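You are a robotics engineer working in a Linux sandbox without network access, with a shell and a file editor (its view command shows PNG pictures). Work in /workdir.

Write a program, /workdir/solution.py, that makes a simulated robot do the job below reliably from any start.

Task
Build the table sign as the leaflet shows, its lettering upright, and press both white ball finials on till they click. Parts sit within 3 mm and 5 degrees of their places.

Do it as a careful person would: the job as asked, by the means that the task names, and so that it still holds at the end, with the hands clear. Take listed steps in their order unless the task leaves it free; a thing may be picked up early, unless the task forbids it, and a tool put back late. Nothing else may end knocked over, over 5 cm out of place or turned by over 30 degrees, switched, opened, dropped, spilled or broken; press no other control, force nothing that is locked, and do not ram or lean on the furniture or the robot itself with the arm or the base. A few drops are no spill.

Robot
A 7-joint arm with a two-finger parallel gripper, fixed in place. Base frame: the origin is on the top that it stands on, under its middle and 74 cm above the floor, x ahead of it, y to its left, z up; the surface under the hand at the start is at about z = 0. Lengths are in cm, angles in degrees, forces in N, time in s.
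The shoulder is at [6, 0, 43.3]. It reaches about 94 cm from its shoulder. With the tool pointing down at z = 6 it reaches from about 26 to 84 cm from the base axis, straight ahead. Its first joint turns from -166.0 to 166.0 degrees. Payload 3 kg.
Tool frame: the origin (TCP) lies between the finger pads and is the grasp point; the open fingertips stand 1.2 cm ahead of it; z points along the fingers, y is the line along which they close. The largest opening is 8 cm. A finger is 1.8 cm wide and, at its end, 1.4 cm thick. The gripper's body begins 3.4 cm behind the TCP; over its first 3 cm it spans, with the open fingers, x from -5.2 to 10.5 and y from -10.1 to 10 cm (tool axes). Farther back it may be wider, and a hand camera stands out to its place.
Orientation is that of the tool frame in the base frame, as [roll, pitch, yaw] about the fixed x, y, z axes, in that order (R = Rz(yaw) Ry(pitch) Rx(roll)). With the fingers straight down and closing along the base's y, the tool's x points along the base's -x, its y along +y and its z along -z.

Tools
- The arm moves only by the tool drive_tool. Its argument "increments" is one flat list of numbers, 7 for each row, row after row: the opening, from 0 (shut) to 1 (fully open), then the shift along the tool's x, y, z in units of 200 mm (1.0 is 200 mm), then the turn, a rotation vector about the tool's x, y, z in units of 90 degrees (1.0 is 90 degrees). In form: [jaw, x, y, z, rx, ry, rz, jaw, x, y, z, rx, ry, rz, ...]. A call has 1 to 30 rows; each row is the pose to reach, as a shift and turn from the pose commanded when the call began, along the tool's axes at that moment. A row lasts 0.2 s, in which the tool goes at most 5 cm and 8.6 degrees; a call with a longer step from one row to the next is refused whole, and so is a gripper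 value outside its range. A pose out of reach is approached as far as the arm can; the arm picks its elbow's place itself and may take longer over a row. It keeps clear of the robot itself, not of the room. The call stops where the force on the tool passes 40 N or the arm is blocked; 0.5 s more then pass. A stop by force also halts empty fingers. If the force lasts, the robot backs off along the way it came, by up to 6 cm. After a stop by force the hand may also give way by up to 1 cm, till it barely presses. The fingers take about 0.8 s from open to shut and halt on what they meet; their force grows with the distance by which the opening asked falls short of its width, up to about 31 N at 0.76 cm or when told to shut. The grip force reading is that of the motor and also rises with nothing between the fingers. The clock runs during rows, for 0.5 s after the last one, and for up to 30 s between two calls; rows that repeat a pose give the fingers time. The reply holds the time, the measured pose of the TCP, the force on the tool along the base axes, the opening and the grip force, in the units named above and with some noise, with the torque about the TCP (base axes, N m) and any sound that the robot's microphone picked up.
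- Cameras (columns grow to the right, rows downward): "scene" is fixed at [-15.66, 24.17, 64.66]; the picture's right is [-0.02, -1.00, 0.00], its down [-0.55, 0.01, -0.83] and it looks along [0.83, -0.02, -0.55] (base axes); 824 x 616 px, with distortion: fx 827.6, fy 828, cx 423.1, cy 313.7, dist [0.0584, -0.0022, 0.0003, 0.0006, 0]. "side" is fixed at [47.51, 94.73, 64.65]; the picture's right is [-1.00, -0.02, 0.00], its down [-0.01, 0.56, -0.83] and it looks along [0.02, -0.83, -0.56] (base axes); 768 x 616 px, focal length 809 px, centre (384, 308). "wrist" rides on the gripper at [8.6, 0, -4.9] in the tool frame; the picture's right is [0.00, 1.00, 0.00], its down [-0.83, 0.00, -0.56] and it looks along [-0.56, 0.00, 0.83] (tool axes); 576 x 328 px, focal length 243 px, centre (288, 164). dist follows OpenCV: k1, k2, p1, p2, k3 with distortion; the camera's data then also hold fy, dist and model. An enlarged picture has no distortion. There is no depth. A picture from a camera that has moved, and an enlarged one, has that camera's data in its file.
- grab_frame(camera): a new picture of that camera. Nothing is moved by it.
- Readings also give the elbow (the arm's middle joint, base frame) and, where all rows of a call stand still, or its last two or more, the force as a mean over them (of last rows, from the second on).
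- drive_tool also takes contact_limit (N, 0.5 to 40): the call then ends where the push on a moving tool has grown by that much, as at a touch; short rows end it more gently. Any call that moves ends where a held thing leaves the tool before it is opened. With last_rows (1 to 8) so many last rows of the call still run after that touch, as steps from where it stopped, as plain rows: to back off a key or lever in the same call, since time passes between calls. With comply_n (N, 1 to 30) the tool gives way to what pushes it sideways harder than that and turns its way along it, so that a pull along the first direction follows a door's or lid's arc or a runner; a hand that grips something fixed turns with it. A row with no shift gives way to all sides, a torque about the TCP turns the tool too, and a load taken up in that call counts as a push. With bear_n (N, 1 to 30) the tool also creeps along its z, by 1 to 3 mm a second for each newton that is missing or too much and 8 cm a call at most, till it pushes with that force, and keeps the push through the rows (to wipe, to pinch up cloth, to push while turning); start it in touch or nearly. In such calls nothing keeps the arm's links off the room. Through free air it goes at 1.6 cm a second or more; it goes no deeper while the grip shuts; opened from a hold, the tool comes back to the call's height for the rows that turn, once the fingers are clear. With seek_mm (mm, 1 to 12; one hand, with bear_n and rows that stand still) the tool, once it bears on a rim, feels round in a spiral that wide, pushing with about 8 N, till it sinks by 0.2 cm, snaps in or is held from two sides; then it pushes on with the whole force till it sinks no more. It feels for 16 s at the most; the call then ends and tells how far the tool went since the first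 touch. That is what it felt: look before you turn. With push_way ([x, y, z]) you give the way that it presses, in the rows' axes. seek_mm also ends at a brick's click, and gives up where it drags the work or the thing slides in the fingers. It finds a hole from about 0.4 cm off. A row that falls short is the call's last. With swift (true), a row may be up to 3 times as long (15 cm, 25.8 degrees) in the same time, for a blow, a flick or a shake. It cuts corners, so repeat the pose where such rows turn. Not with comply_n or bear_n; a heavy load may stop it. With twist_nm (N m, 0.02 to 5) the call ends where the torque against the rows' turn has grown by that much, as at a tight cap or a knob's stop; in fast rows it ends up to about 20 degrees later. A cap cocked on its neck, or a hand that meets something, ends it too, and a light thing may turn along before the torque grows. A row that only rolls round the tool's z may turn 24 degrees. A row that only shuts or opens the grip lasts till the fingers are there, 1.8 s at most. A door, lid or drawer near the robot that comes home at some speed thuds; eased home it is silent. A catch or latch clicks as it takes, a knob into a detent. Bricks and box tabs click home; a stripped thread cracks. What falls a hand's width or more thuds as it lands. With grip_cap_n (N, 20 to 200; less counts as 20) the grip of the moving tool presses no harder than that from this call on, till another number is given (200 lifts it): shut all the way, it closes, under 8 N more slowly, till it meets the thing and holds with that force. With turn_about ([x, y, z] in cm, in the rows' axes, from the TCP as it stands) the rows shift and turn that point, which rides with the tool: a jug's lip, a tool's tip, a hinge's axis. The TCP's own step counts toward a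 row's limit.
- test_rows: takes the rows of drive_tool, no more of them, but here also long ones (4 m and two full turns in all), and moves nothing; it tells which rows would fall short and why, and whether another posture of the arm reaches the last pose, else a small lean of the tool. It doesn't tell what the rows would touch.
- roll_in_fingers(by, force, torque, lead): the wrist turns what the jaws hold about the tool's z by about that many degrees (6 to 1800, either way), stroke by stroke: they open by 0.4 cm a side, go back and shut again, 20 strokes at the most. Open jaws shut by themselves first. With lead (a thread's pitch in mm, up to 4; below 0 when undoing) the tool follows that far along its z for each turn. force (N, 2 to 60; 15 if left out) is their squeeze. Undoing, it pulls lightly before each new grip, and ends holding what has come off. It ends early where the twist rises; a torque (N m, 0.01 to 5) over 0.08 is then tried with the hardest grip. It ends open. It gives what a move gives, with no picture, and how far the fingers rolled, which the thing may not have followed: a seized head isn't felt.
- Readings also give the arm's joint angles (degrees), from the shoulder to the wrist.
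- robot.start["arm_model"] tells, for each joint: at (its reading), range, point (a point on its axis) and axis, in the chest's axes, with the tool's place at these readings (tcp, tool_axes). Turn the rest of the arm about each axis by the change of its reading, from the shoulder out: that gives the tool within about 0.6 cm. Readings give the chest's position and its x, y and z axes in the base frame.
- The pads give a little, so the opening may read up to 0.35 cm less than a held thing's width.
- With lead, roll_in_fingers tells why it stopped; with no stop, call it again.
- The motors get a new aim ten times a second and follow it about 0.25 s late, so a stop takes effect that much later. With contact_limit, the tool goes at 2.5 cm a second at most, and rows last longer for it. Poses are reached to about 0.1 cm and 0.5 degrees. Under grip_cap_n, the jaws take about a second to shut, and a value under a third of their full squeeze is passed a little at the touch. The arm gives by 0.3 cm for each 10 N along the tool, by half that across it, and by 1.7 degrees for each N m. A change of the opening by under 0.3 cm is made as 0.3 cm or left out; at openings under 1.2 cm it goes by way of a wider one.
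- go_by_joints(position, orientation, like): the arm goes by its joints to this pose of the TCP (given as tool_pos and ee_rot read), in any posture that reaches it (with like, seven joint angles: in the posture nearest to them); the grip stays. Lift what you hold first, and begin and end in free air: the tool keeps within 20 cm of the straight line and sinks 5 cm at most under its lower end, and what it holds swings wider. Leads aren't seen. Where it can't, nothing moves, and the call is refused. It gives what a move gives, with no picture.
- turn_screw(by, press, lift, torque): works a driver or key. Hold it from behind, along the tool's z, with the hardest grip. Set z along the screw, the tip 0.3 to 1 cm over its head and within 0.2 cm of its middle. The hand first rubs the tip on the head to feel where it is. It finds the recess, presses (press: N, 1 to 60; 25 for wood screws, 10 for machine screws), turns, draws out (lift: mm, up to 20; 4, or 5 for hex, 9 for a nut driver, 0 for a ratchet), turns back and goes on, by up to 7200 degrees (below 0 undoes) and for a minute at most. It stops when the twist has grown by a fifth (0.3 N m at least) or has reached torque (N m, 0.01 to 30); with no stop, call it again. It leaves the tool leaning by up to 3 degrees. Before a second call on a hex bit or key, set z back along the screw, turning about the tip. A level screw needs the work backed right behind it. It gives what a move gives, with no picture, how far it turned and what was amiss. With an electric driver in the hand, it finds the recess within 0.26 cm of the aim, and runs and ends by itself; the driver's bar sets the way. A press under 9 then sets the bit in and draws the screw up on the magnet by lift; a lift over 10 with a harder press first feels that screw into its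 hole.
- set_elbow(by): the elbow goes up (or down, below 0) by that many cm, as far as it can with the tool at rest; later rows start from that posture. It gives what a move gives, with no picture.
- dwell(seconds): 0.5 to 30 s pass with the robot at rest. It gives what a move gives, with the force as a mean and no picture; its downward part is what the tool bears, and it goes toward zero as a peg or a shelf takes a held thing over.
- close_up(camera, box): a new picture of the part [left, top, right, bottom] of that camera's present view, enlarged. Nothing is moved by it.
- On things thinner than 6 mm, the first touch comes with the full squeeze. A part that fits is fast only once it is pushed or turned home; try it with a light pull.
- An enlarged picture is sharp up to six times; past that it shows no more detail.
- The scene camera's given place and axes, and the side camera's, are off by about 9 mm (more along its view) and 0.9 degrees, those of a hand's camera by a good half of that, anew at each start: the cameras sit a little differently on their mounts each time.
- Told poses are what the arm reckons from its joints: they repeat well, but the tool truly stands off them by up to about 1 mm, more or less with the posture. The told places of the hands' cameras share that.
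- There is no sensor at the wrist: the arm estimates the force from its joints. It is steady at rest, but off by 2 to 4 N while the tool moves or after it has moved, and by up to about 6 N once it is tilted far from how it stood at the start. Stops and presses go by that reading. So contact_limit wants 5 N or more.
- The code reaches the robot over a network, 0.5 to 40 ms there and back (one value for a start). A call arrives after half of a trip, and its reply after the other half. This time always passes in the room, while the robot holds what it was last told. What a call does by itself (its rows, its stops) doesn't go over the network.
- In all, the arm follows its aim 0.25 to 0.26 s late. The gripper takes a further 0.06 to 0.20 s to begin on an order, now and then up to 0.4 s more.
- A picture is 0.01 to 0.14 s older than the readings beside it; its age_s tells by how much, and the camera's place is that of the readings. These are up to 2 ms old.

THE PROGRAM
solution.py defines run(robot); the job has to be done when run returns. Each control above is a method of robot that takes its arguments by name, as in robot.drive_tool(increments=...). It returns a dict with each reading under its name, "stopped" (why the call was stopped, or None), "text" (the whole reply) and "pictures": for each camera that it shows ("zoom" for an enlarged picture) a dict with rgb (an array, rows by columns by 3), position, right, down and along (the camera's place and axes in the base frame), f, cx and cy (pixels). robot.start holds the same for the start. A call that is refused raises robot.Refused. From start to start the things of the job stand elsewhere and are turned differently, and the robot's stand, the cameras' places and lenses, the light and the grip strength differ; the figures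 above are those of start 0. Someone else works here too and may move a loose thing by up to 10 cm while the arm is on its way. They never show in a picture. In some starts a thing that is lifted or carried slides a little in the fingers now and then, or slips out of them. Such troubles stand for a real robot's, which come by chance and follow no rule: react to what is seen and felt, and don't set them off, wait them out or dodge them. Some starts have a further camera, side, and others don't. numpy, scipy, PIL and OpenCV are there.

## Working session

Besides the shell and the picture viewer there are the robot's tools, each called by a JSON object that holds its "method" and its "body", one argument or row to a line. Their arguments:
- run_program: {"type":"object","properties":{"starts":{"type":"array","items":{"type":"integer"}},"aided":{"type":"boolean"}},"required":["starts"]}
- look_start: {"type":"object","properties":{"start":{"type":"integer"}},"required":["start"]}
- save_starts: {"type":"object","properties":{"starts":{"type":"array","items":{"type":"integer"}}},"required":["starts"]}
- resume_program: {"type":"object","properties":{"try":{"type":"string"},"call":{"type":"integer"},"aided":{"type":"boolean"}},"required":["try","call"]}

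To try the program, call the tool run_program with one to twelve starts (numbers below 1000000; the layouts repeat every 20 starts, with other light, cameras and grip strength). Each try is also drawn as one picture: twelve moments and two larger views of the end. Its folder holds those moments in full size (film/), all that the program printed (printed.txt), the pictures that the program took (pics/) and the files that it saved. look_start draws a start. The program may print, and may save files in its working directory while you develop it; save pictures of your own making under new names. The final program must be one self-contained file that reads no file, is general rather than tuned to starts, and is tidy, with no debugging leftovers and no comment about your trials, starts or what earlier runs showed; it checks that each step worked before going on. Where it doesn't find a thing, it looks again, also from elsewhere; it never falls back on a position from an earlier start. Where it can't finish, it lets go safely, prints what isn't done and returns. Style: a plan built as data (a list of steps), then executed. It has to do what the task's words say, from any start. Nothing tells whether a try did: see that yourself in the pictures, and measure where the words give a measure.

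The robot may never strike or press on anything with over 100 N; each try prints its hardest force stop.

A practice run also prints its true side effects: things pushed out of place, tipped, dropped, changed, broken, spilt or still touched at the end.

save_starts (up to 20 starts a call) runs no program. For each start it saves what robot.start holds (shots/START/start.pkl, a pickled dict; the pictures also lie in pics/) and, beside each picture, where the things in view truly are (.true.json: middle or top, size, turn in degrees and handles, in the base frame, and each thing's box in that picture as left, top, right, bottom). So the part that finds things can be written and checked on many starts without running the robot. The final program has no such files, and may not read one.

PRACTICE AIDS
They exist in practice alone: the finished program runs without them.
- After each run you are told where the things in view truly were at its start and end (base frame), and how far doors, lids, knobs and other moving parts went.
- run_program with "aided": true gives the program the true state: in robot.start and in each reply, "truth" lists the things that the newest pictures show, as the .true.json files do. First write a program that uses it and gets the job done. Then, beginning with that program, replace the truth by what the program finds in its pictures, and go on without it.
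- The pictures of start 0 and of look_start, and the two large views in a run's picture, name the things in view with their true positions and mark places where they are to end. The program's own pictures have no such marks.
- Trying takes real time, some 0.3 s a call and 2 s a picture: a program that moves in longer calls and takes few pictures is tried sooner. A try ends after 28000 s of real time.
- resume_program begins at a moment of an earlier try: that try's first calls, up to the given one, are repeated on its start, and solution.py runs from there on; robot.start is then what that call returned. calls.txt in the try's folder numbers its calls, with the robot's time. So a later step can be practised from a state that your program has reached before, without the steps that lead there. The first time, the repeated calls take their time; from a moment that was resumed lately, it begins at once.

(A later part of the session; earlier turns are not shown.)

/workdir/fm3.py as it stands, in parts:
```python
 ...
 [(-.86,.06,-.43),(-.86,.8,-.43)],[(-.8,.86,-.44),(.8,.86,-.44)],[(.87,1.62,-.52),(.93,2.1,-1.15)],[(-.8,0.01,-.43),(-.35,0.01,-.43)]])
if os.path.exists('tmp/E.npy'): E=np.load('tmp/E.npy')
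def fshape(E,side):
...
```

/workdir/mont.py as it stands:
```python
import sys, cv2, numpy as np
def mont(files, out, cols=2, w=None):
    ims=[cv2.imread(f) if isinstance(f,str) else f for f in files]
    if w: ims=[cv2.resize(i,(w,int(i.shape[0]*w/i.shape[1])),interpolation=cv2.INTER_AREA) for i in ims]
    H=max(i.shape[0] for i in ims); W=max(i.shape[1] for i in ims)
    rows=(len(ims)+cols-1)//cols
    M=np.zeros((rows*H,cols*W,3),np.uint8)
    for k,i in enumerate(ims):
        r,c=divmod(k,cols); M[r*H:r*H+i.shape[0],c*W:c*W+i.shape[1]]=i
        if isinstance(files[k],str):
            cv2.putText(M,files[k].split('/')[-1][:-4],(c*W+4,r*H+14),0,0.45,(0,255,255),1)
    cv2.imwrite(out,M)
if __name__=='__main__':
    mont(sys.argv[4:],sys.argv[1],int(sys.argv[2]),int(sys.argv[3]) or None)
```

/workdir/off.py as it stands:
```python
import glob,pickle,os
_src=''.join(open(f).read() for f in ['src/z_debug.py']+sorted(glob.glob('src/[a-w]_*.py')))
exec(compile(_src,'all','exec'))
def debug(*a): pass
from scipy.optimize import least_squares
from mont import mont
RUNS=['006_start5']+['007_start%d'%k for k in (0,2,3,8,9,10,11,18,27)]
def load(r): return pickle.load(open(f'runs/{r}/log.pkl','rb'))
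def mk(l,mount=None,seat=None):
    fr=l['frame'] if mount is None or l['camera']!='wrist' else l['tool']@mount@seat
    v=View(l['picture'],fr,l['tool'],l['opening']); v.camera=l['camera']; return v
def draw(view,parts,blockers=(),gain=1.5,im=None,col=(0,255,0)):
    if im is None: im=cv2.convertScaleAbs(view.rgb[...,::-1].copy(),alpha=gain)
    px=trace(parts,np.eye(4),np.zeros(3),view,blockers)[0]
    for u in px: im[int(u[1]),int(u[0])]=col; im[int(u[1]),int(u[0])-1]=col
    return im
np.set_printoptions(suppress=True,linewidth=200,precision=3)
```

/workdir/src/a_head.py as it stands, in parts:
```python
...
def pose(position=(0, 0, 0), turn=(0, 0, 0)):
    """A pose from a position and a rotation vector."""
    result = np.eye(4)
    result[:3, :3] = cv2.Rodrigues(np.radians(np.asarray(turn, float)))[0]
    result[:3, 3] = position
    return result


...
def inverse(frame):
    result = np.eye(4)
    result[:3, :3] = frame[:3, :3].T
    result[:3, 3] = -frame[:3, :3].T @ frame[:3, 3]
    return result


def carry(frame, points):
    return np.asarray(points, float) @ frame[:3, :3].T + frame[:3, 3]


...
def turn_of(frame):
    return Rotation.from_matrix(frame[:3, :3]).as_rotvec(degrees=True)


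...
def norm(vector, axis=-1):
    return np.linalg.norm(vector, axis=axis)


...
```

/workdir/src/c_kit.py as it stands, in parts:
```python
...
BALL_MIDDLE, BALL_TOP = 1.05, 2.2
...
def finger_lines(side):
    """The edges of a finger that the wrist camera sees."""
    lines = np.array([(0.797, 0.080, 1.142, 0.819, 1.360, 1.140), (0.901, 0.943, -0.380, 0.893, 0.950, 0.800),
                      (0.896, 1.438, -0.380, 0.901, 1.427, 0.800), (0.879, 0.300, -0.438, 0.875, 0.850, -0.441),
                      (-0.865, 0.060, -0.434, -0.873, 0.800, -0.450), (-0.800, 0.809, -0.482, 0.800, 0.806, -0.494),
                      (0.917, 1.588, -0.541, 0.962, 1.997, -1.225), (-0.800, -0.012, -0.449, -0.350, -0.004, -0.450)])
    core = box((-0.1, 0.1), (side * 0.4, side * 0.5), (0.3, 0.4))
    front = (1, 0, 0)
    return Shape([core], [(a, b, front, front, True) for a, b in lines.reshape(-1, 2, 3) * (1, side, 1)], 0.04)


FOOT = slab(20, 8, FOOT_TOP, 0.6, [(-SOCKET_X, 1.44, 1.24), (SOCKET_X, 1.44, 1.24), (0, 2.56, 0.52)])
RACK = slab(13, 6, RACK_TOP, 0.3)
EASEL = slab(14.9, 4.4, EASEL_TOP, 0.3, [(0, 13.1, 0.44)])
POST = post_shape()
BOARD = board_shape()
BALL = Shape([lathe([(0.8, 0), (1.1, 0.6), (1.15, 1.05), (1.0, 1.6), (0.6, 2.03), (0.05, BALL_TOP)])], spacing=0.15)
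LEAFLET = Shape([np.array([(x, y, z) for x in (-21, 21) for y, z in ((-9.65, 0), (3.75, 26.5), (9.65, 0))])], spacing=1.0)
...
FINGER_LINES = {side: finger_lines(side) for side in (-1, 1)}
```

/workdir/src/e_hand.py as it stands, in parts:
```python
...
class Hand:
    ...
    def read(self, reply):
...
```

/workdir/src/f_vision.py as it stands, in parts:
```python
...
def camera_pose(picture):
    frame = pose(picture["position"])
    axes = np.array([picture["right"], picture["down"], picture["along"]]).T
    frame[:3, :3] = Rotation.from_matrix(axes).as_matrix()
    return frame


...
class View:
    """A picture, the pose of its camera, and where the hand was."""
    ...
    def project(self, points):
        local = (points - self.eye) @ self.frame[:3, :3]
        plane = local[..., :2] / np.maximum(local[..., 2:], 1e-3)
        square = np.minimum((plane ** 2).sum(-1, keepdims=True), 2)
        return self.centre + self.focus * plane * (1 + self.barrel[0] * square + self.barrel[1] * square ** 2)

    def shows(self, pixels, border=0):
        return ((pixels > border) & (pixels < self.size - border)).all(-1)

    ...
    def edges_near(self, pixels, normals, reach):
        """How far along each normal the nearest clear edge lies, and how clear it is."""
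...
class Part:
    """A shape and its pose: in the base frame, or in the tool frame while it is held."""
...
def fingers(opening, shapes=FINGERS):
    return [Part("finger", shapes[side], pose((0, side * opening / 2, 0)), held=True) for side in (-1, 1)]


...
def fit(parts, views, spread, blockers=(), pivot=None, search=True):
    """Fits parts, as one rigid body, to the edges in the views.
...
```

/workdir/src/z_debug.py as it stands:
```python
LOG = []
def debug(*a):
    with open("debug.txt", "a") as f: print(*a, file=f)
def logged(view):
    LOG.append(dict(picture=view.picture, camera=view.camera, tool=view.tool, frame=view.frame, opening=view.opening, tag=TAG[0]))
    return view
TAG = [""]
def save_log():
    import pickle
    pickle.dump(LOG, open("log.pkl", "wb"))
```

View /workdir/tmp/m.png

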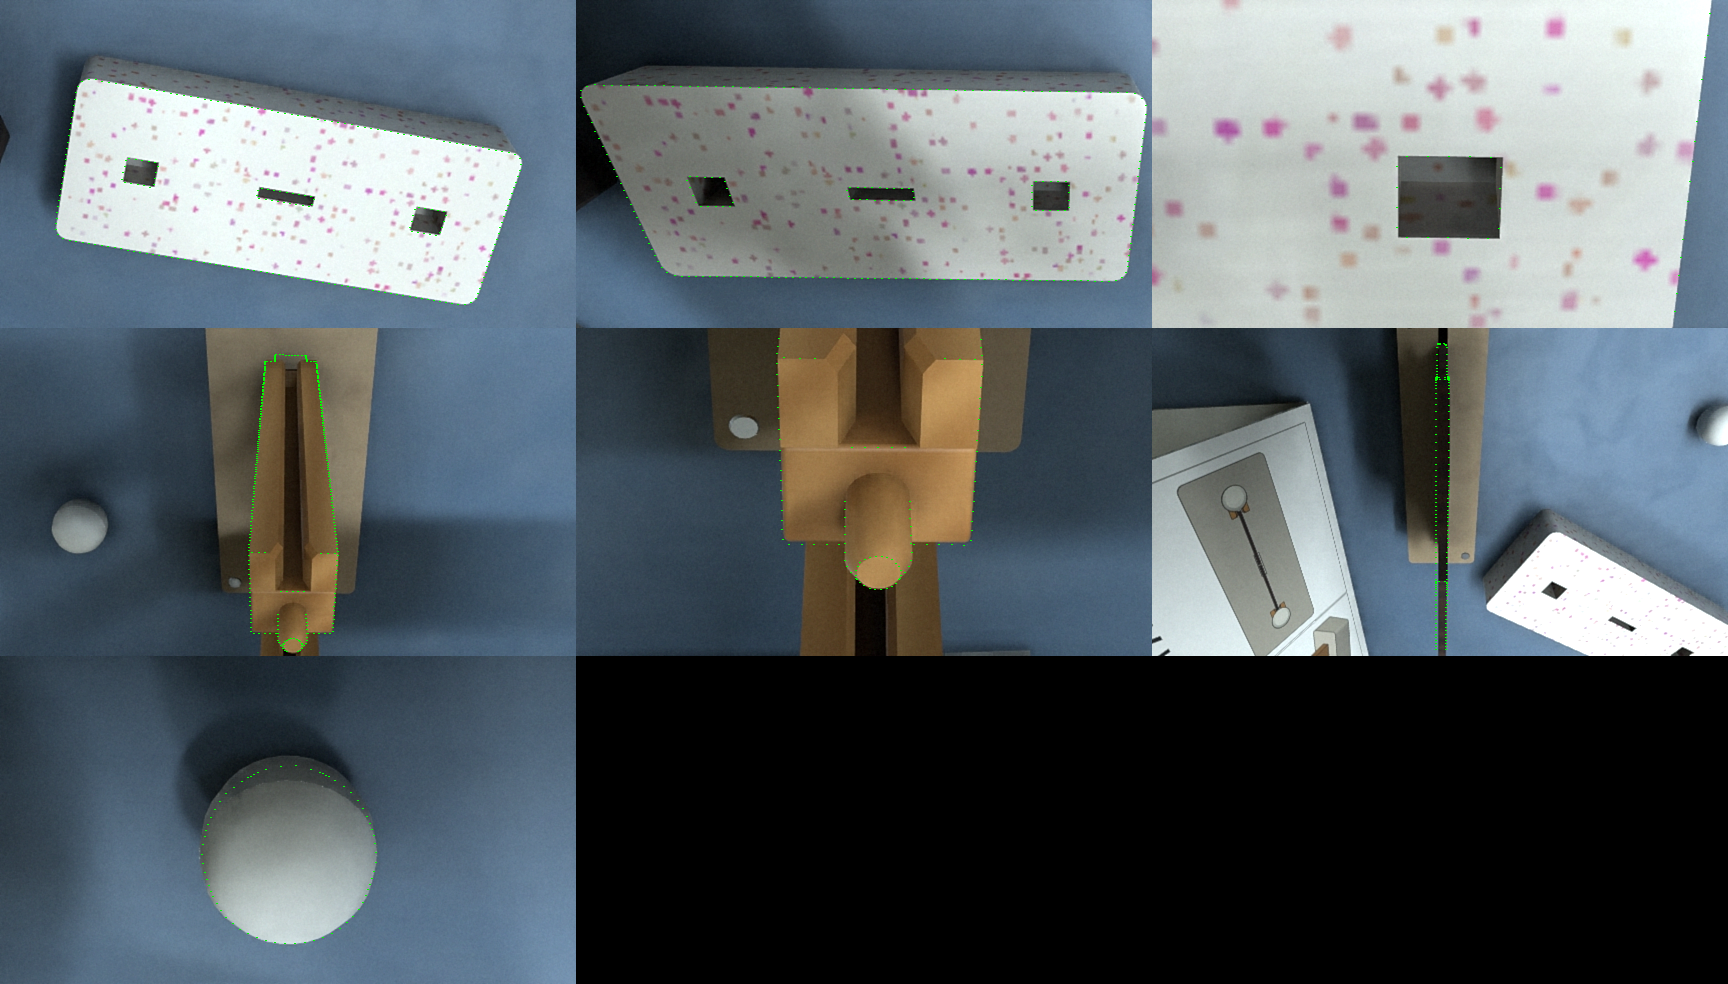

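```bash
cd /workdir && cat > s3.py <<'EOF'
exec(open('off.py').read())
import json
M=pickle.load(open('tmp/M.pkl','rb'))
zs={}
for s in range(20):
    for t in json.load(open(f'shots/{s}/pics/000_scene.true.json')) if os.path.exists(f'shots/{s}/pics/000_scene.true.json') else []:
        pass
print(os.listdir('shots/0'),os.listdir('shots/0/pics'))
ims=[]
for k,r in enumerate(RUNS[:6]):
    L=load(r)
    for l in L[1:]:
        if l['tag']=='ball': ims.append(cv2.convertScaleAbs(l['picture']['rgb'][...,::-1][:,120:456].copy(),alpha=1.3))
mont(ims,'tmp/m.png',4)
EOF
python3 s3.py; ls runs/005_start2/pics runs/004_start2/pics | head -80
```

```text
['start.pkl', 'pics'] ['000_wrist.true.json', '000_scene.png', '000_side.true.json', '000_wrist.json', '000_scene.json', '000_scene.true.json', '000_wrist.png', '000_side.json', '000_side.png']
runs/004_start2/pics:
000_scene.json
000_scene.png
000_side.json
000_side.png
000_wrist.json
000_wrist.png
003_wrist.json
003_wrist.png
005_wrist.json
005_wrist.png
008_wrist.json
008_wrist.png
014_side.json
014_side.png
016_side.json
016_side.png
020_side.json
020_side.png
022_zoom.json
022_zoom.png
023_zoom.json
023_zoom.png
025_zoom.json
025_zoom.png
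026_zoom.json
026_zoom.png
029_zoom.json
029_zoom.png
030_zoom.json
030_zoom.png
031_zoom.json
031_zoom.png
037_side.json
037_side.png
041_side.json
041_side.png
049_side.json
049_side.png
052_side.json
052_side.png
053_zoom.json
053_zoom.png
054_zoom.json
054_zoom.png
057_zoom.json
057_zoom.png
070_zoom.json
070_zoom.png
073_zoom.json
073_zoom.png
077_zoom.json
077_zoom.png
078_side.json
078_side.png
082_zoom.json
082_zoom.png

runs/005_start2/pics:
000_scene.json
000_scene.png
000_side.json
000_side.png
000_wrist.json
000_wrist.png
047_wrist.json
047_wrist.png
048_wrist.json
048_wrist.png
049_wrist.json
049_wrist.png
```

View /workdir/tmp/m.png

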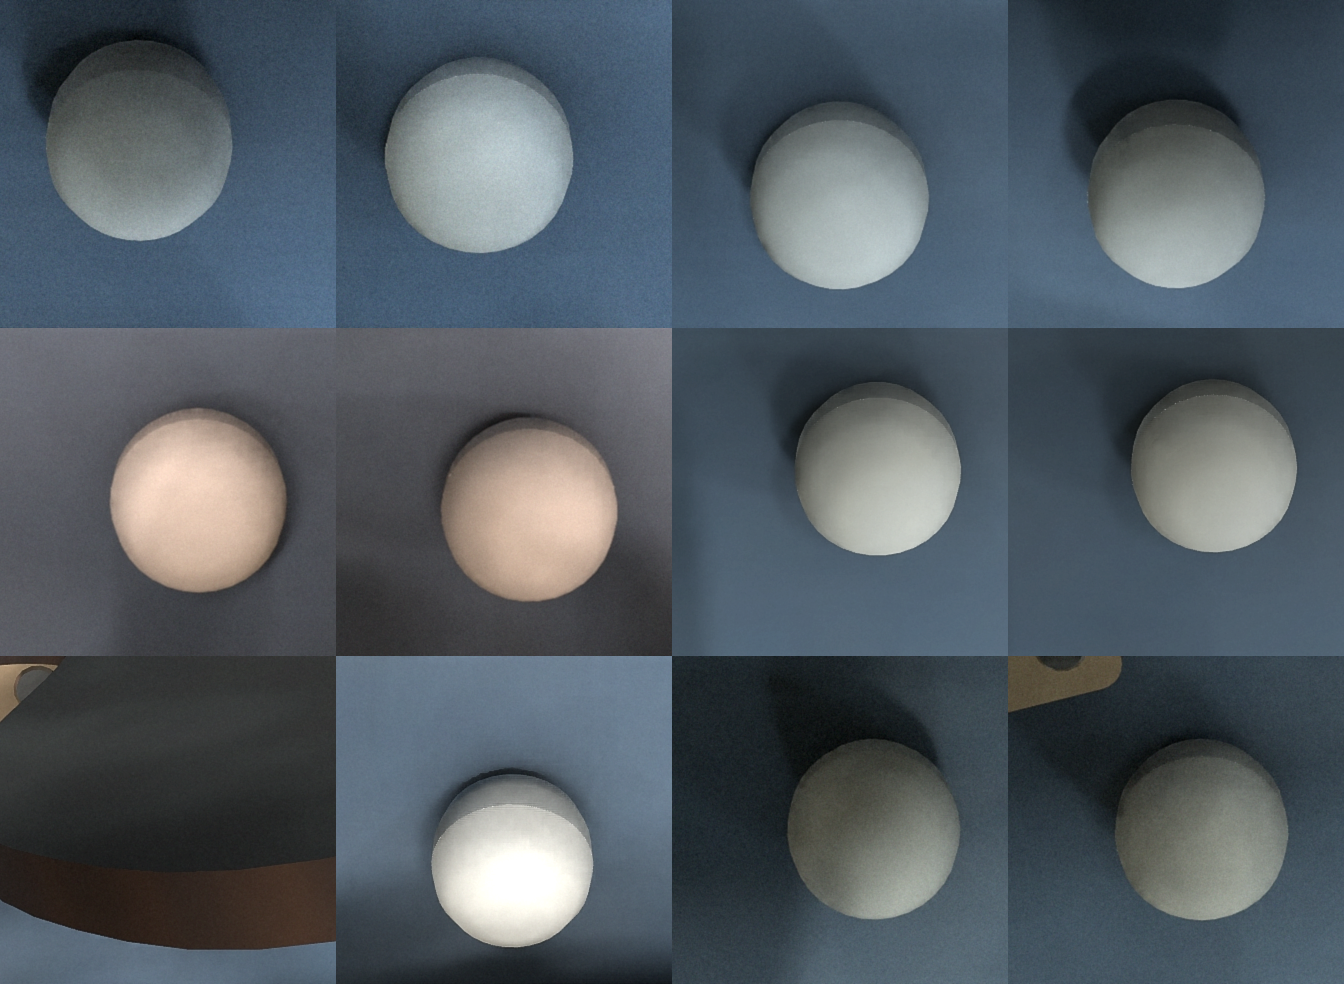

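```bash
cd /workdir && python3 mont.py tmp/m.png 3 576 runs/004_start2/pics/0{53,54,57,70,73,77,82}_zoom.png runs/004_start2/pics/02{9,5}_zoom.png; cat shots/0/pics/000_scene.true.json | head -c 900
```

```text
{"time_s": 0.0, "things": [{"name": "terrazzo sign foot", "centre": [52.2, 25.7, 1.6], "size": [20.0, 8.0, 3.2], "yaw": 105.0, "tilt": 0, "foot_top_z": [0.0, 3.2], "box": [290, 412, 486, 513]}, {"name": "grooved post", "centre": [69.2, 40.4, 8.0], "size": [2.2, 1.8, 14.6], "yaw": -45.0, "tilt": 0, "foot_top_z": [0.7, 15.3], "box": [251, 269, 283, 367]}, {"name": "grooved post", "centre": [73.7, 35.9, 8.0], "size": [2.2, 1.8, 14.6], "yaw": -45.0, "tilt": 0, "foot_top_z": [0.7, 15.3], "box": [295, 251, 323, 346]}, {"name": "treats chalkboard", "centre": [52.7, 6.7, 7.2], "size": [13.0, 0.4, 13.0], "yaw": -135.0, "tilt": 0, "foot_top_z": [0.7, 13.7], "box": [518, 355, 623, 478]}, {"name": "white ball finial", "centre": [39.9, 17.5, 1.1], "size": [2.3, 2.3, 2.2], "yaw": 147.0, "tilt": 0, "foot_top_z": [0.0, 2.2], "box": [458, 541, 483, 568]}, {"name": "white ball finial", "centre": [67.5, 28
```

View /workdir/tmp/m.png

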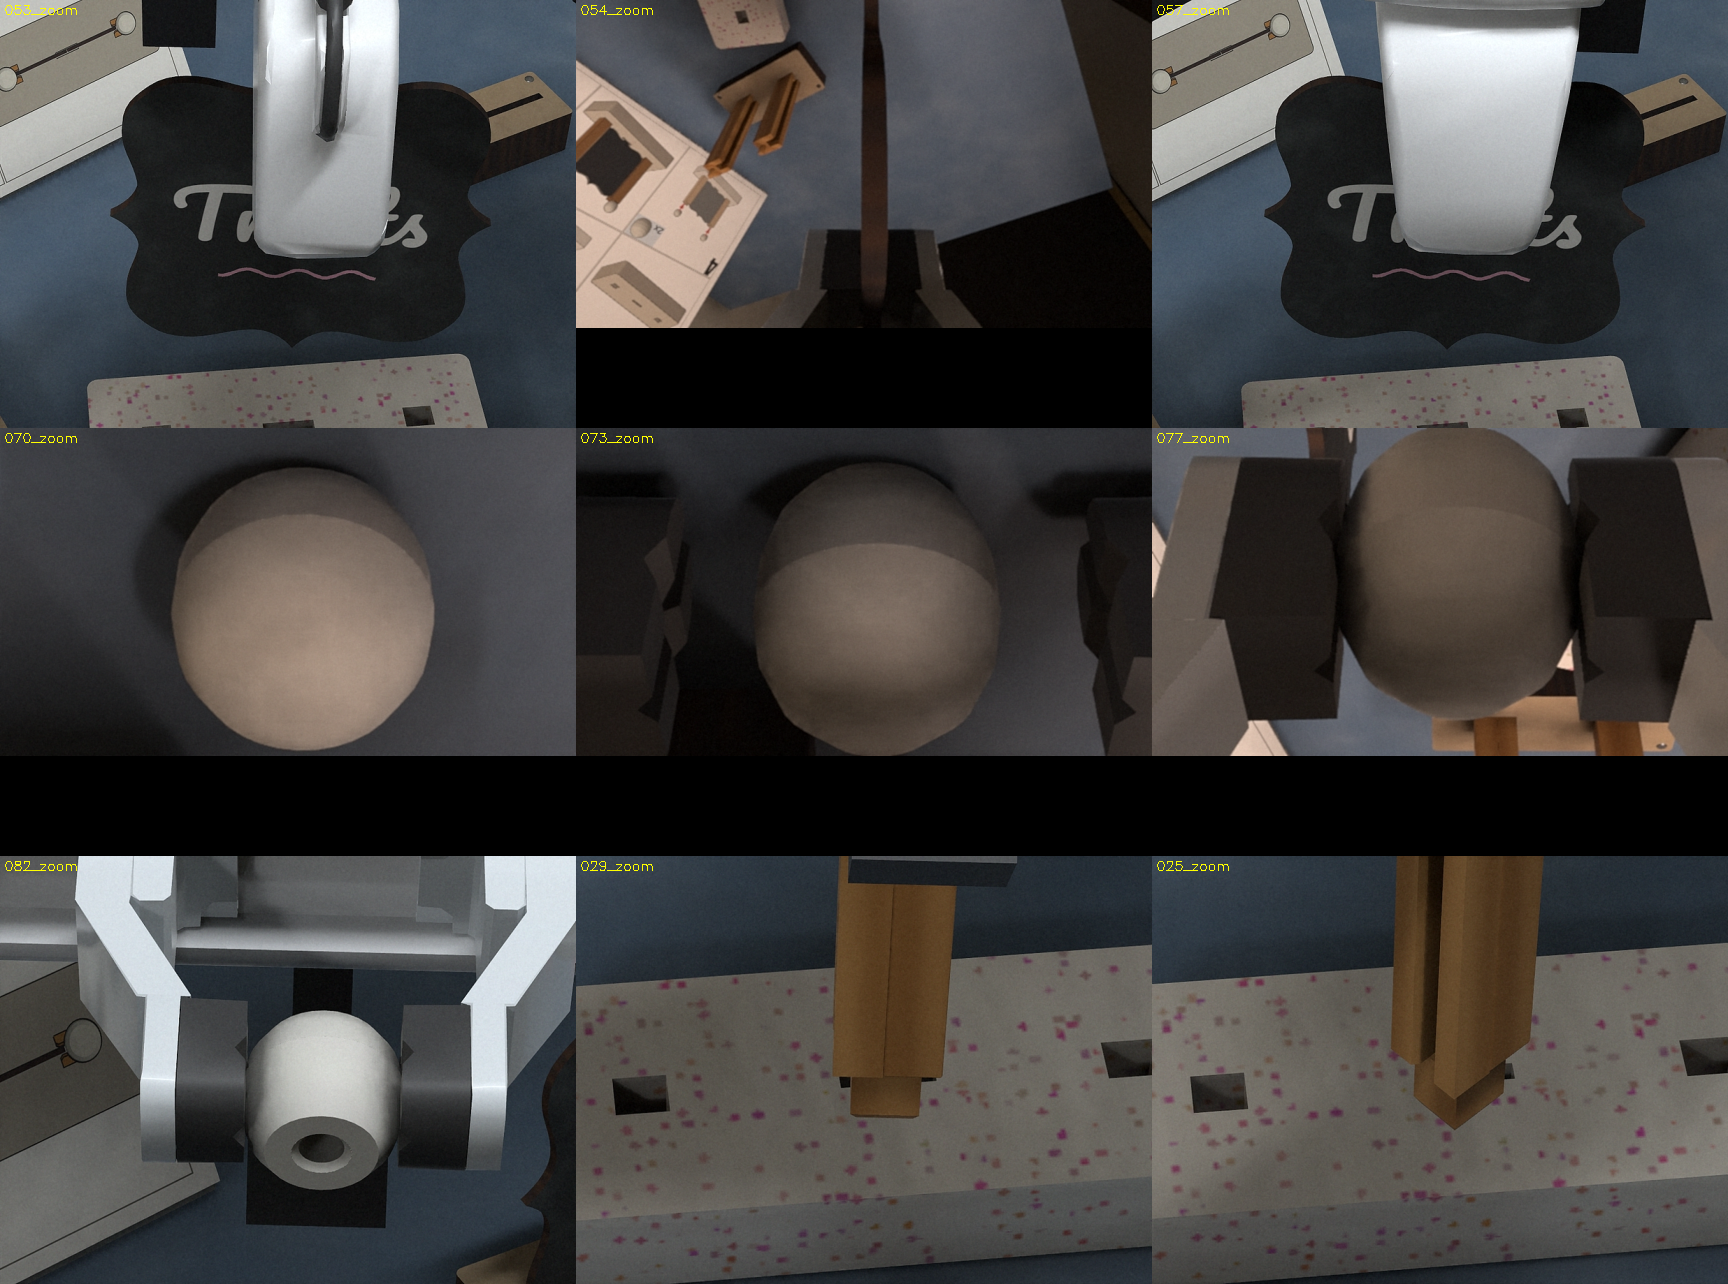

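```bash
cd /workdir && cat > s4.py <<'EOF'
exec(open('off.py').read())
import json
M=pickle.load(open('tmp/M.pkl','rb'))
items=[]
for k,r in enumerate(RUNS):
    L=load(r); vs=[mk(l,M[k],L[0]['seat']) for l in L[1:] if l['tag']=='ball']
    for v,f in zip(vs,L[0]['parts']['ball']):
        ch,q=fit([Part('b',BALL,f)],[v],(.4,.4,.01,.01,.01,.01))
        if q>.45: items.append([v,(ch@f)[:3,3]])
L=load(RUNS[2]); seat=L[0]['seat']
for n in('070','073'):
    j=json.load(open(f'runs/004_start2/pics/{n}_zoom.json')); print(j) if n=='070' else 0
    j['rgb']=cv2.imread(f'runs/004_start2/pics/{n}_zoom.png')[...,::-1]
    tool=camera_pose(j)@inverse(seat); v=View(j,tool@M[2]@seat,tool,4)
    f=min(L[0]['parts']['ball'],key=lambda f:norm(f[:2,3]-tool[:2,3]))
    ch,q=fit([Part('b',BALL,f)],[v],(.2,.2,.01,.01,.01,.01)); items+= [[v,(ch@f)[:3,3]]]*3
def prof(p):
    r0,z1,r1,z2,R,a,b,c=p
    return [(r0,0),(r1,z1),(R,z2),(a,1.45),(b,1.8),(c,2.05),(0.2,2.19)]
p=np.array([.8,.4,1.05,.95,1.14,1.05,.85,.55])
ang=np.radians(np.arange(0,360,6)); N=np.c_[np.cos(ang),np.sin(ang)]
def sup(p,v,c):
    P=v.project(np.array([(r*np.cos(a),r*np.sin(a),z) for r,z in prof(p) for a in ang])+c); d=P@N.T; return P[d.argmax(0)],d.max(0)
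off=np.zeros((len(items),2))
for reach in (14,10,6,4):
    obs=[]
    for (v,c),o in zip(items,off):
        px,d=sup(p,v,c+np.r_[o,0]); g,cl=v.edges_near(px,N,reach); obs.append((d+g,cl*v.shows(px,4)))
    def res(x):
        return np.concatenate([(sup(x[:8],v,c+np.r_[x[8+2*i:10+2*i],0])[1]-obs[i][0])*obs[i][1] for i,(v,c) in enumerate(items)]+[(x[:8]-p0)*10])
    p0=p.copy()
    s=least_squares(res,np.r_[p,off.ravel()],loss='cauchy',f_scale=1.5,max_nfev=8); p=s.x[:8]; off=s.x[8:].reshape(-1,2)
    print(np.round(prof(p),3).tolist(),np.median(np.abs(s.fun)))
ims=[]
for i in (0,3,4,8,len(items)-4,len(items)-1):
    v,c=items[i]; im=cv2.convertScaleAbs(v.rgb[...,::-1].copy(),alpha=1.6)
    for u in sup(p,v,c+np.r_[off[i],0])[0]: cv2.circle(im,tuple(u.astype(int)),1,(0,255,0),-1)
    ims.append(im)
mont(ims,'tmp/m.png',3)
EOF
python3 s4.py
```

```text
{'position': [2.3, -29.44, 10.96], 'right': [0.0022, 1.0, 0.0002], 'down': [0.8299, -0.0019, 0.558], 'along': [0.558, -0.0011, -0.8299], 'f': 1451.5, 'cx': 294.0, 'cy': -11.9, 'age_s': 0.033}
[[0.898, 0.0], [1.08, 0.335], [1.166, 1.01], [1.087, 1.45], [0.88, 1.8], [0.566, 2.05], [0.2, 2.19]] 0.37081242169007567
[[0.896, 0.0], [1.097, 0.409], [1.166, 1.025], [1.092, 1.45], [0.887, 1.8], [0.549, 2.05], [0.2, 2.19]] 0.3494332716122557
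[[0.902, 0.0], [1.117, 0.474], [1.165, 1.045], [1.092, 1.45], [0.886, 1.8], [0.532, 2.05], [0.2, 2.19]] 0.31064608783120207
[[0.909, 0.0], [1.13, 0.512], [1.164, 1.057], [1.091, 1.45], [0.884, 1.8], [0.528, 2.05], [0.2, 2.19]] 0.29790921459678543
```

View /workdir/tmp/m.png

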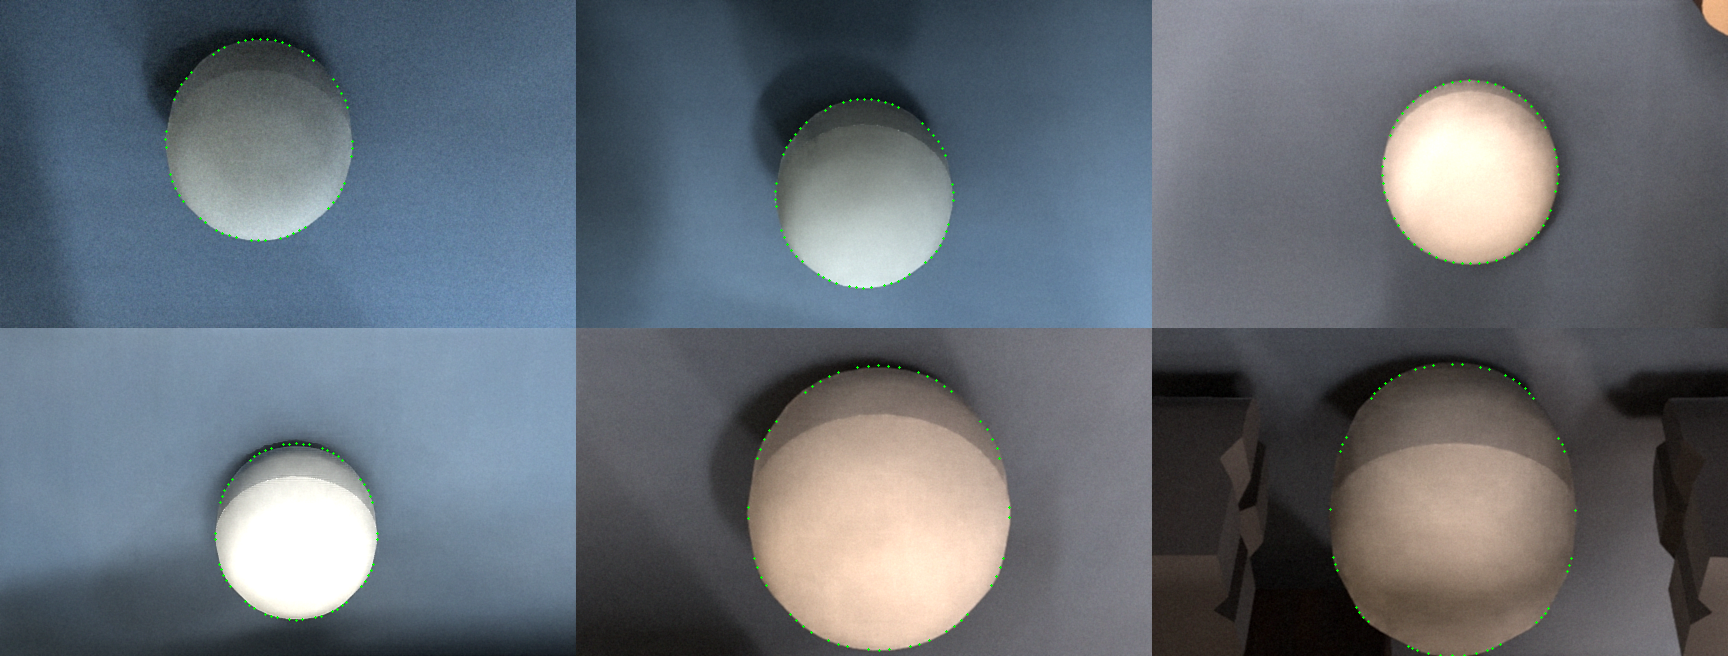

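```bash
cd /workdir && python3 - <<'EOF'
s=open('src/c_kit.py').read()
s=s.replace("[(0.8, 0), (1.1, 0.6), (1.15, 1.05), (1.0, 1.6), (0.6, 2.03), (0.05, BALL_TOP)]","[(0.88, 0), (1.1, 0.45), (1.155, 1.05), (1.085, 1.45), (0.88, 1.8), (0.54, 2.06), (0.15, BALL_TOP)]")
open('src/c_kit.py','w').write(s)
EOF
cat > s5.py <<'EOF'
exec(open('off.py').read())
M=pickle.load(open('tmp/M.pkl','rb'))
D=[load(r) for r in RUNS]
def errs(G):
    out={}
    for k,L in enumerate(D):
        T=L[0]['parts']; seat=L[0]['seat']
        V=lambda tag:[mk(l,G@M[k],seat) for l in L[1:] if l['tag']==tag]
        allp={n:[Part(n,s,f) for f in T.get(n,[])] for n,s in dict(foot=FOOT,post=POST,chalk=BOARD,ball=BALL,rack=RACK,easel=EASEL).items()}
        def go(name,ps,vs,spread):
            ch,q=fit(ps,vs,spread,[p for v in allp.values() for p in v if p not in ps]+fingers(3))
            d=((ch@ps[0].frame)[:3,3]-ps[0].frame[:3,3]); 
            out.setdefault(name,[]).append(np.r_[d@vs[-1].tool[:3,:3],q])
        for j in range(3): go('far',allp['foot'],V('foot')[j:j+1],(.4,.4,.3,.01,.01,1))
        go('fh',allp['foot'],V('foothover'),(.3,.3,.3,.01,.01,1))
        go('post',allp['post'][:1],V('post'),(.3,.3,.3,.01,.01,1))
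        for j in(0,1): go('ball',allp['ball'][j:j+1],V('ball')[j:j+1],(.3,.3,.01,.01,.01,.01))
    for n,v in out.items():
        v=np.array(v); v=v[v[:,3]>.6]; print(n,len(v),'med',np.median(v,0),'sd',v.std(0))
errs(np.eye(4))
EOF
time python3 s5.py
```

```text
far 30 med [ 0.172 -0.02   0.034  1.   ] sd [0.053 0.099 0.115 0.057]
fh 10 med [0.059 0.012 0.042 1.   ] sd [0.058 0.041 0.044 0.001]
post 10 med [0.058 0.012 0.057 0.906] sd [0.049 0.036 0.042 0.018]
ball 16 med [ 0.05  -0.011 -0.001  0.692] sd [0.046 0.057 0.014 0.072]
real	0m30.:00s
user	0m30.044s
sys	0m2.304s
```

```bash
cd /workdir && cat > s6.py <<'EOF'
exec(open('off.py').read())
E=np.load('tmp/E.npy'); G=pose((-0.005,0,-0.04),(0,-0.2,0))
E2=carry(G,E).reshape(-1,6)
rows=['('+', '.join('%.3f'%x for x in e)+')' for e in E2]
s=open('src/c_kit.py').read()
a=s.index('lines = np.array(['); b=s.index('])',a)
s=s[:a]+'lines = np.array(['+',\n                      '.join(', '.join(rows[i:i+2]) for i in range(0,8,2))+s[b:]
open('src/c_kit.py','w').write(s)
EOF
python3 s6.py; cat > s7.py <<'EOF'
exec(open('off.py').read())
M0=pickle.load(open('tmp/M.pkl','rb')); M=[]
G=pose((-0.005,0,-0.04),(0,-0.2,0))
for r,m in zip(RUNS,M0):
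    L=load(r); vs=[mk(l) for l in L if l['tag']=='finger'][:2]
    ch,q=fit(fingers(vs[0].opening,FINGER_LINES),vs,[.6,.4,.6,.5,.5,.5],pivot=L[0]['seat'][:3,3])
    M.append(inverse(ch)); d=ch@G@m; print(r,round(q,2),d[:3,3],turn_of(d))
pickle.dump(M,open('tmp/M2.pkl','wb'))
EOF
python3 s7.py; sed -i 's#tmp/M.pkl#tmp/M2.pkl#' s5.py; python3 s5.py
```

```text
006_start5 0.98 [-0.002  0.007  0.002] [0.098 0.055 0.182]
007_start0 0.99 [ 0.001 -0.003 -0.   ] [-0.033  0.056 -0.067]
007_start2 0.92 [ 0.002  0.001 -0.002] [ 0.014 -0.073  0.017]
007_start3 0.97 [-0.004 -0.002  0.002] [-0.015  0.042 -0.03 ]
007_start8 0.99 [-0.002 -0.001  0.002] [-0.005 -0.043 -0.019]
007_start9 0.97 [ 0.001 -0.004 -0.   ] [-0.046 -0.064 -0.077]
007_start10 0.98 [ 0.003  0.002 -0.001] [0.03  0.039 0.037]
007_start11 0.99 [ 0.004  0.002 -0.002] [ 0.023 -0.001  0.041]
007_start18 0.96 [-0.     0.001  0.   ] [0.011 0.002 0.01 ]
007_start27 0.96 [-0.     0.003 -0.   ] [ 0.035 -0.016  0.056]
far 30 med [ 0.072 -0.022 -0.112  1.   ] sd [0.064 0.108 0.087 0.055]
fh 10 med [ 0.012  0.011 -0.003  1.   ] sd [0.058 0.041 0.044 0.001]
post 10 med [0.029 0.013 0.029 0.912] sd [0.051 0.035 0.045 0.013]
ball 13 med [-0.01  -0.01  -0.002  0.656] sd [0.035 0.05  0.006 0.072]
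```

```bash
cd /workdir && cat > s8.py <<'EOF'
exec(open('off.py').read())
ims=[]
for r in RUNS[:8]:
    ims+=[l['picture']['rgb'][...,::-1] for l in load(r)[1:] if l['tag']=='wide']
mont(ims,'tmp/m.png',3,480)
EOF
python3 s8.py
```

```text
(no output)
```

View /workdir/tmp/m.png

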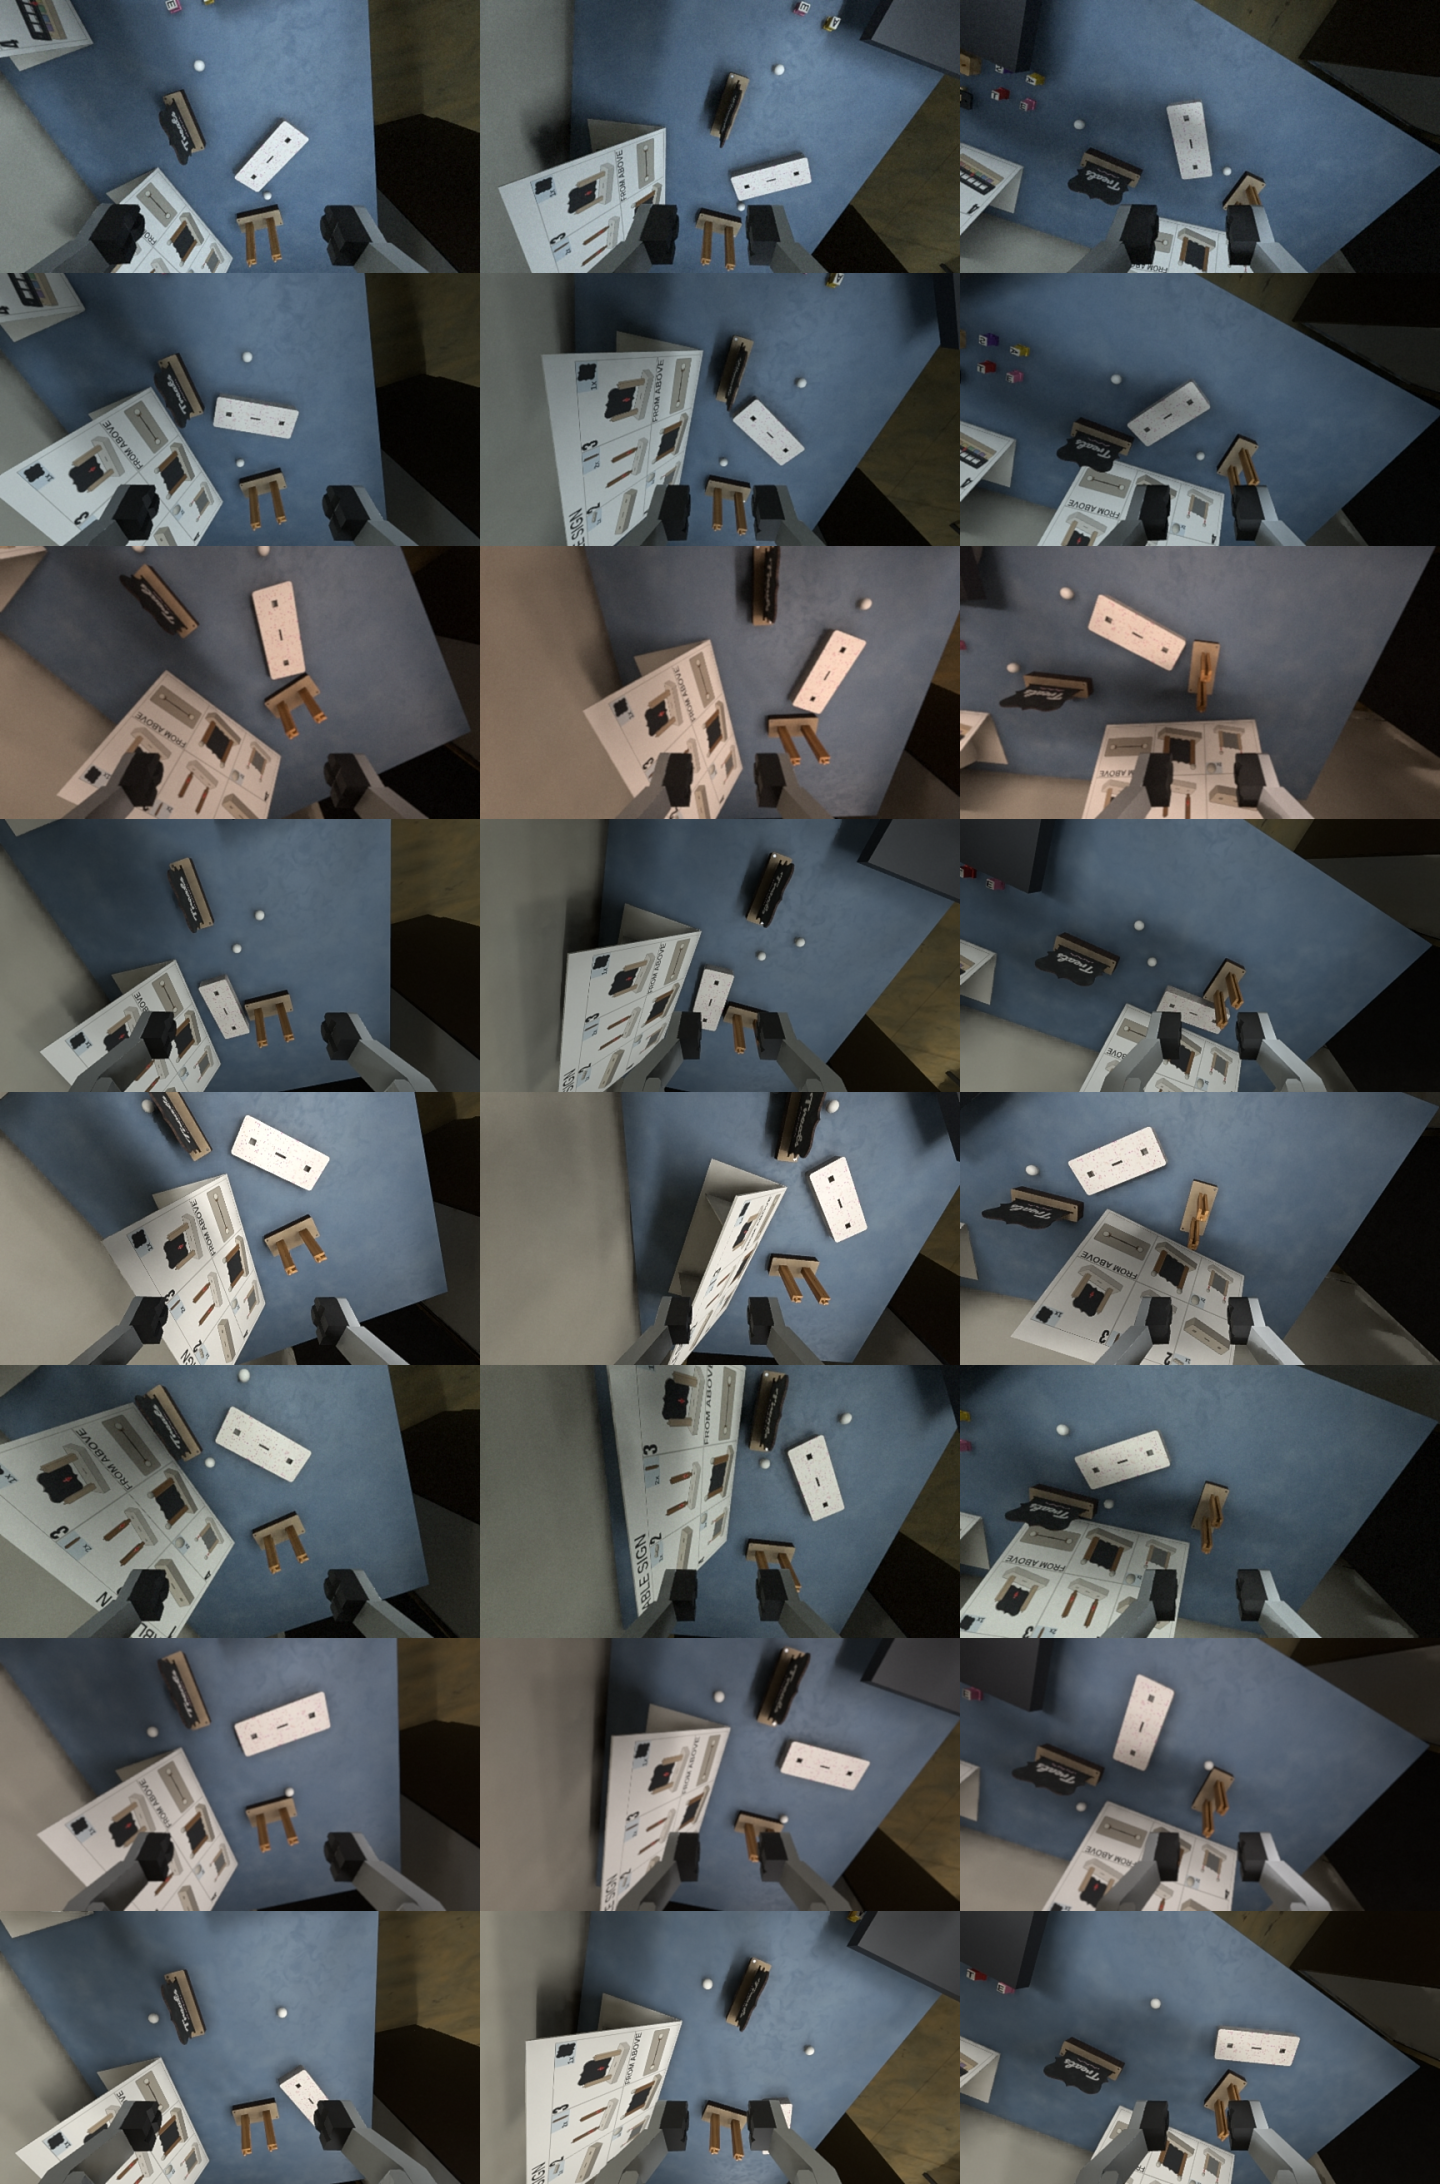

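```bash
cd /workdir && python3 - <<'EOF'
import pickle,json,numpy as np
for s in range(20):
    st=pickle.load(open(f'shots/{s}/start.pkl','rb'))
    T=json.load(open(f'shots/{s}/pics/000_scene.true.json'))['things']
    P=[t for t in T if any(k in t['name'] for k in('foot','post','chalk','ball'))]
    c=np.mean([t['centre'][:2] for t in P],0)-(6,0)
    sc=st['pictures']['scene']; p=np.array(sc['position']); a=np.array(sc['along']); hit=(p-a*p[2]/a[2])[:2]-(6,0)
    b=[np.degrees(np.arctan2(t['centre'][1],t['centre'][0]-6)) for t in P]; r=[np.hypot(t['centre'][1],t['centre'][0]-6) for t in P]
    h=np.array(st['tool_pos']); 
    print(s,'bear %.0f..%.0f r %.0f..%.0f'%(min(b),max(b),min(r),max(r)),'scenehit b %.0f r %.0f'%(np.degrees(np.arctan2(hit[1],hit[0])),np.hypot(*hit)),'hand b %.0f r %.0f z %.0f'%(np.degrees(np.arctan2(h[1],h[0]-6)),np.hypot(h[1],h[0]-6),h[2]),st['ee_rot'],[round(x) for x in st['joint angles']],{t['tilt'] for t in P},{t['foot_top_z'][0] for t in P})
print(st['arm_model']['range'])
EOF
```

```text
0 bear 8..33 r 38..77 scenehit b 16 r 79 hand b -7 r 48 z 34 [-180.0, 0.0, -180.0] [27, -6, -34, 139, -5, 46, -4] {0} {0.0, 0.7}
1 bear 10..47 r 40..70 scenehit b 6 r 40 hand b 2 r 42 z 29 [-180.0, 0.0, -180.0] [1, -7, 1, 151, 0, 37, 2] {0} {0.0, 0.7}
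2 bear -81..-22 r 23..58 scenehit b -49 r 47 hand b -13 r 43 z 29 [180.0, 0.1, 180.0] [-10, -6, -3, 150, -1, 36, -12] {0} {0.0, 0.7}
3 bear 56..82 r 39..69 scenehit b 63 r 41 hand b 90 r 51 z 33 [180.0, 0.0, 180.0] [90, 2, 0, 133, 0, 46, 90] {0} {0.0, 0.7}
4 bear 8..40 r 39..77 scenehit b 20 r 40 hand b 81 r 44 z 27 [180.0, 0.0, -180.0] [79, -3, 3, 149, 0, 33, 81] {0} {0.0, 0.7}
5 bear 58..81 r 36..80 scenehit b 59 r 56 hand b 108 r 43 z 30 [-180.0, 0.0, 179.9] [64, -13, 46, 150, 14, 40, 98] {0} {0.0, 0.7}
6 bear 40..76 r 32..61 scenehit b 19 r 46 hand b 43 r 37 z 35 [179.9, 0.1, 179.9] [41, -24, 3, 156, 2, 48, 42] {0} {0.0, 0.7}
7 bear -93..-60 r 29..75 scenehit b -98 r 45 hand b -54 r 45 z 31 [-180.0, 0.0, 180.0] [-53, -6, -2, 146, 0, 40, -54] {0} {0.0, 0.7}
8 bear -22..33 r 21..56 scenehit b 18 r 48 hand b 33 r 49 z 29 [-180.0, 0.0, -179.9] [32, 2, 0, 140, 0, 38, 33] {0} {0.0, 0.7}
9 bear -6..30 r 24..62 scenehit b 15 r 28 hand b 40 r 49 z 29 [180.0, 0.0, -180.0] [40, 3, 0, 138, 0, 39, 40] {0} {0.0, 0.7}
10 bear 44..84 r 35..64 scenehit b 54 r 34 hand b 50 r 51 z 33 [180.0, 0.0, 179.9] [50, 2, 0, 132, 0, 46, 50] {0} {0.0, 0.7}
11 bear 51..93 r 43..74 scenehit b 71 r 61 hand b 46 r 46 z 29 [179.9, 0.0, -180.0] [46, -2, 1, 145, 0, 38, 46] {0} {0.0, 0.7}
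12 bear 41..88 r 43..74 scenehit b 57 r 42 hand b 93 r 48 z 35 [180.0, 0.0, 179.9] [61, -6, 31, 138, 4, 48, 89] {0} {0.0, 0.7}
13 bear 60..90 r 43..74 scenehit b 58 r 44 hand b 66 r 40 z 31 [180.0, 0.0, -179.9] [65, -13, 2, 154, 0, 40, 66] {0} {0.0, 0.7}
14 bear 63..95 r 45..80 scenehit b 60 r 44 hand b 121 r 59 z 36 [180.0, 0.0, 179.9] [11, -50, 95, 111, 53, 73, 88] {0} {0.0, 0.7}
15 bear 51..98 r 35..64 scenehit b 66 r 40 hand b 121 r 48 z 29 [180.0, 0.0, 180.0] [34, 55, 91, 135, -63, 66, -196] {0} {0.0, 0.7}
16 bear 60..91 r 43..74 scenehit b 51 r 43 hand b 69 r 44 z 36 [180.0, 0.0, 179.7] [67, -13, 1, 145, 0, 48, 69] {0} {0.0, 0.7}
17 bear 60..93 r 42..74 scenehit b 73 r 37 hand b 69 r 50 z 33 [-179.9, 0.0, 179.9] [69, -1, 1, 136, 0, 45, 70] {0} {0.0, 0.7}
18 bear 56..82 r 39..69 scenehit b 85 r 51 hand b 87 r 54 z 35 [-180.0, 0.0, -180.0] [87, 4, 0, 126, 0, 50, 87] {0} {0.0, 0.7}
19 bear 56..85 r 39..69 scenehit b 65 r 37 hand b 95 r 47 z 33 [-179.9, 0.0, 179.9] [54, -8, 42, 141, 7, 45, 90] {0} {0.0, 0.7}
[[-164.0, 164.0], [-99.0, 99.0], [-164.0, 164.0], [6.0, 174.0], [-164.0, 164.0], [-33.0, 179.0], [-209.0, 119.0]]
```

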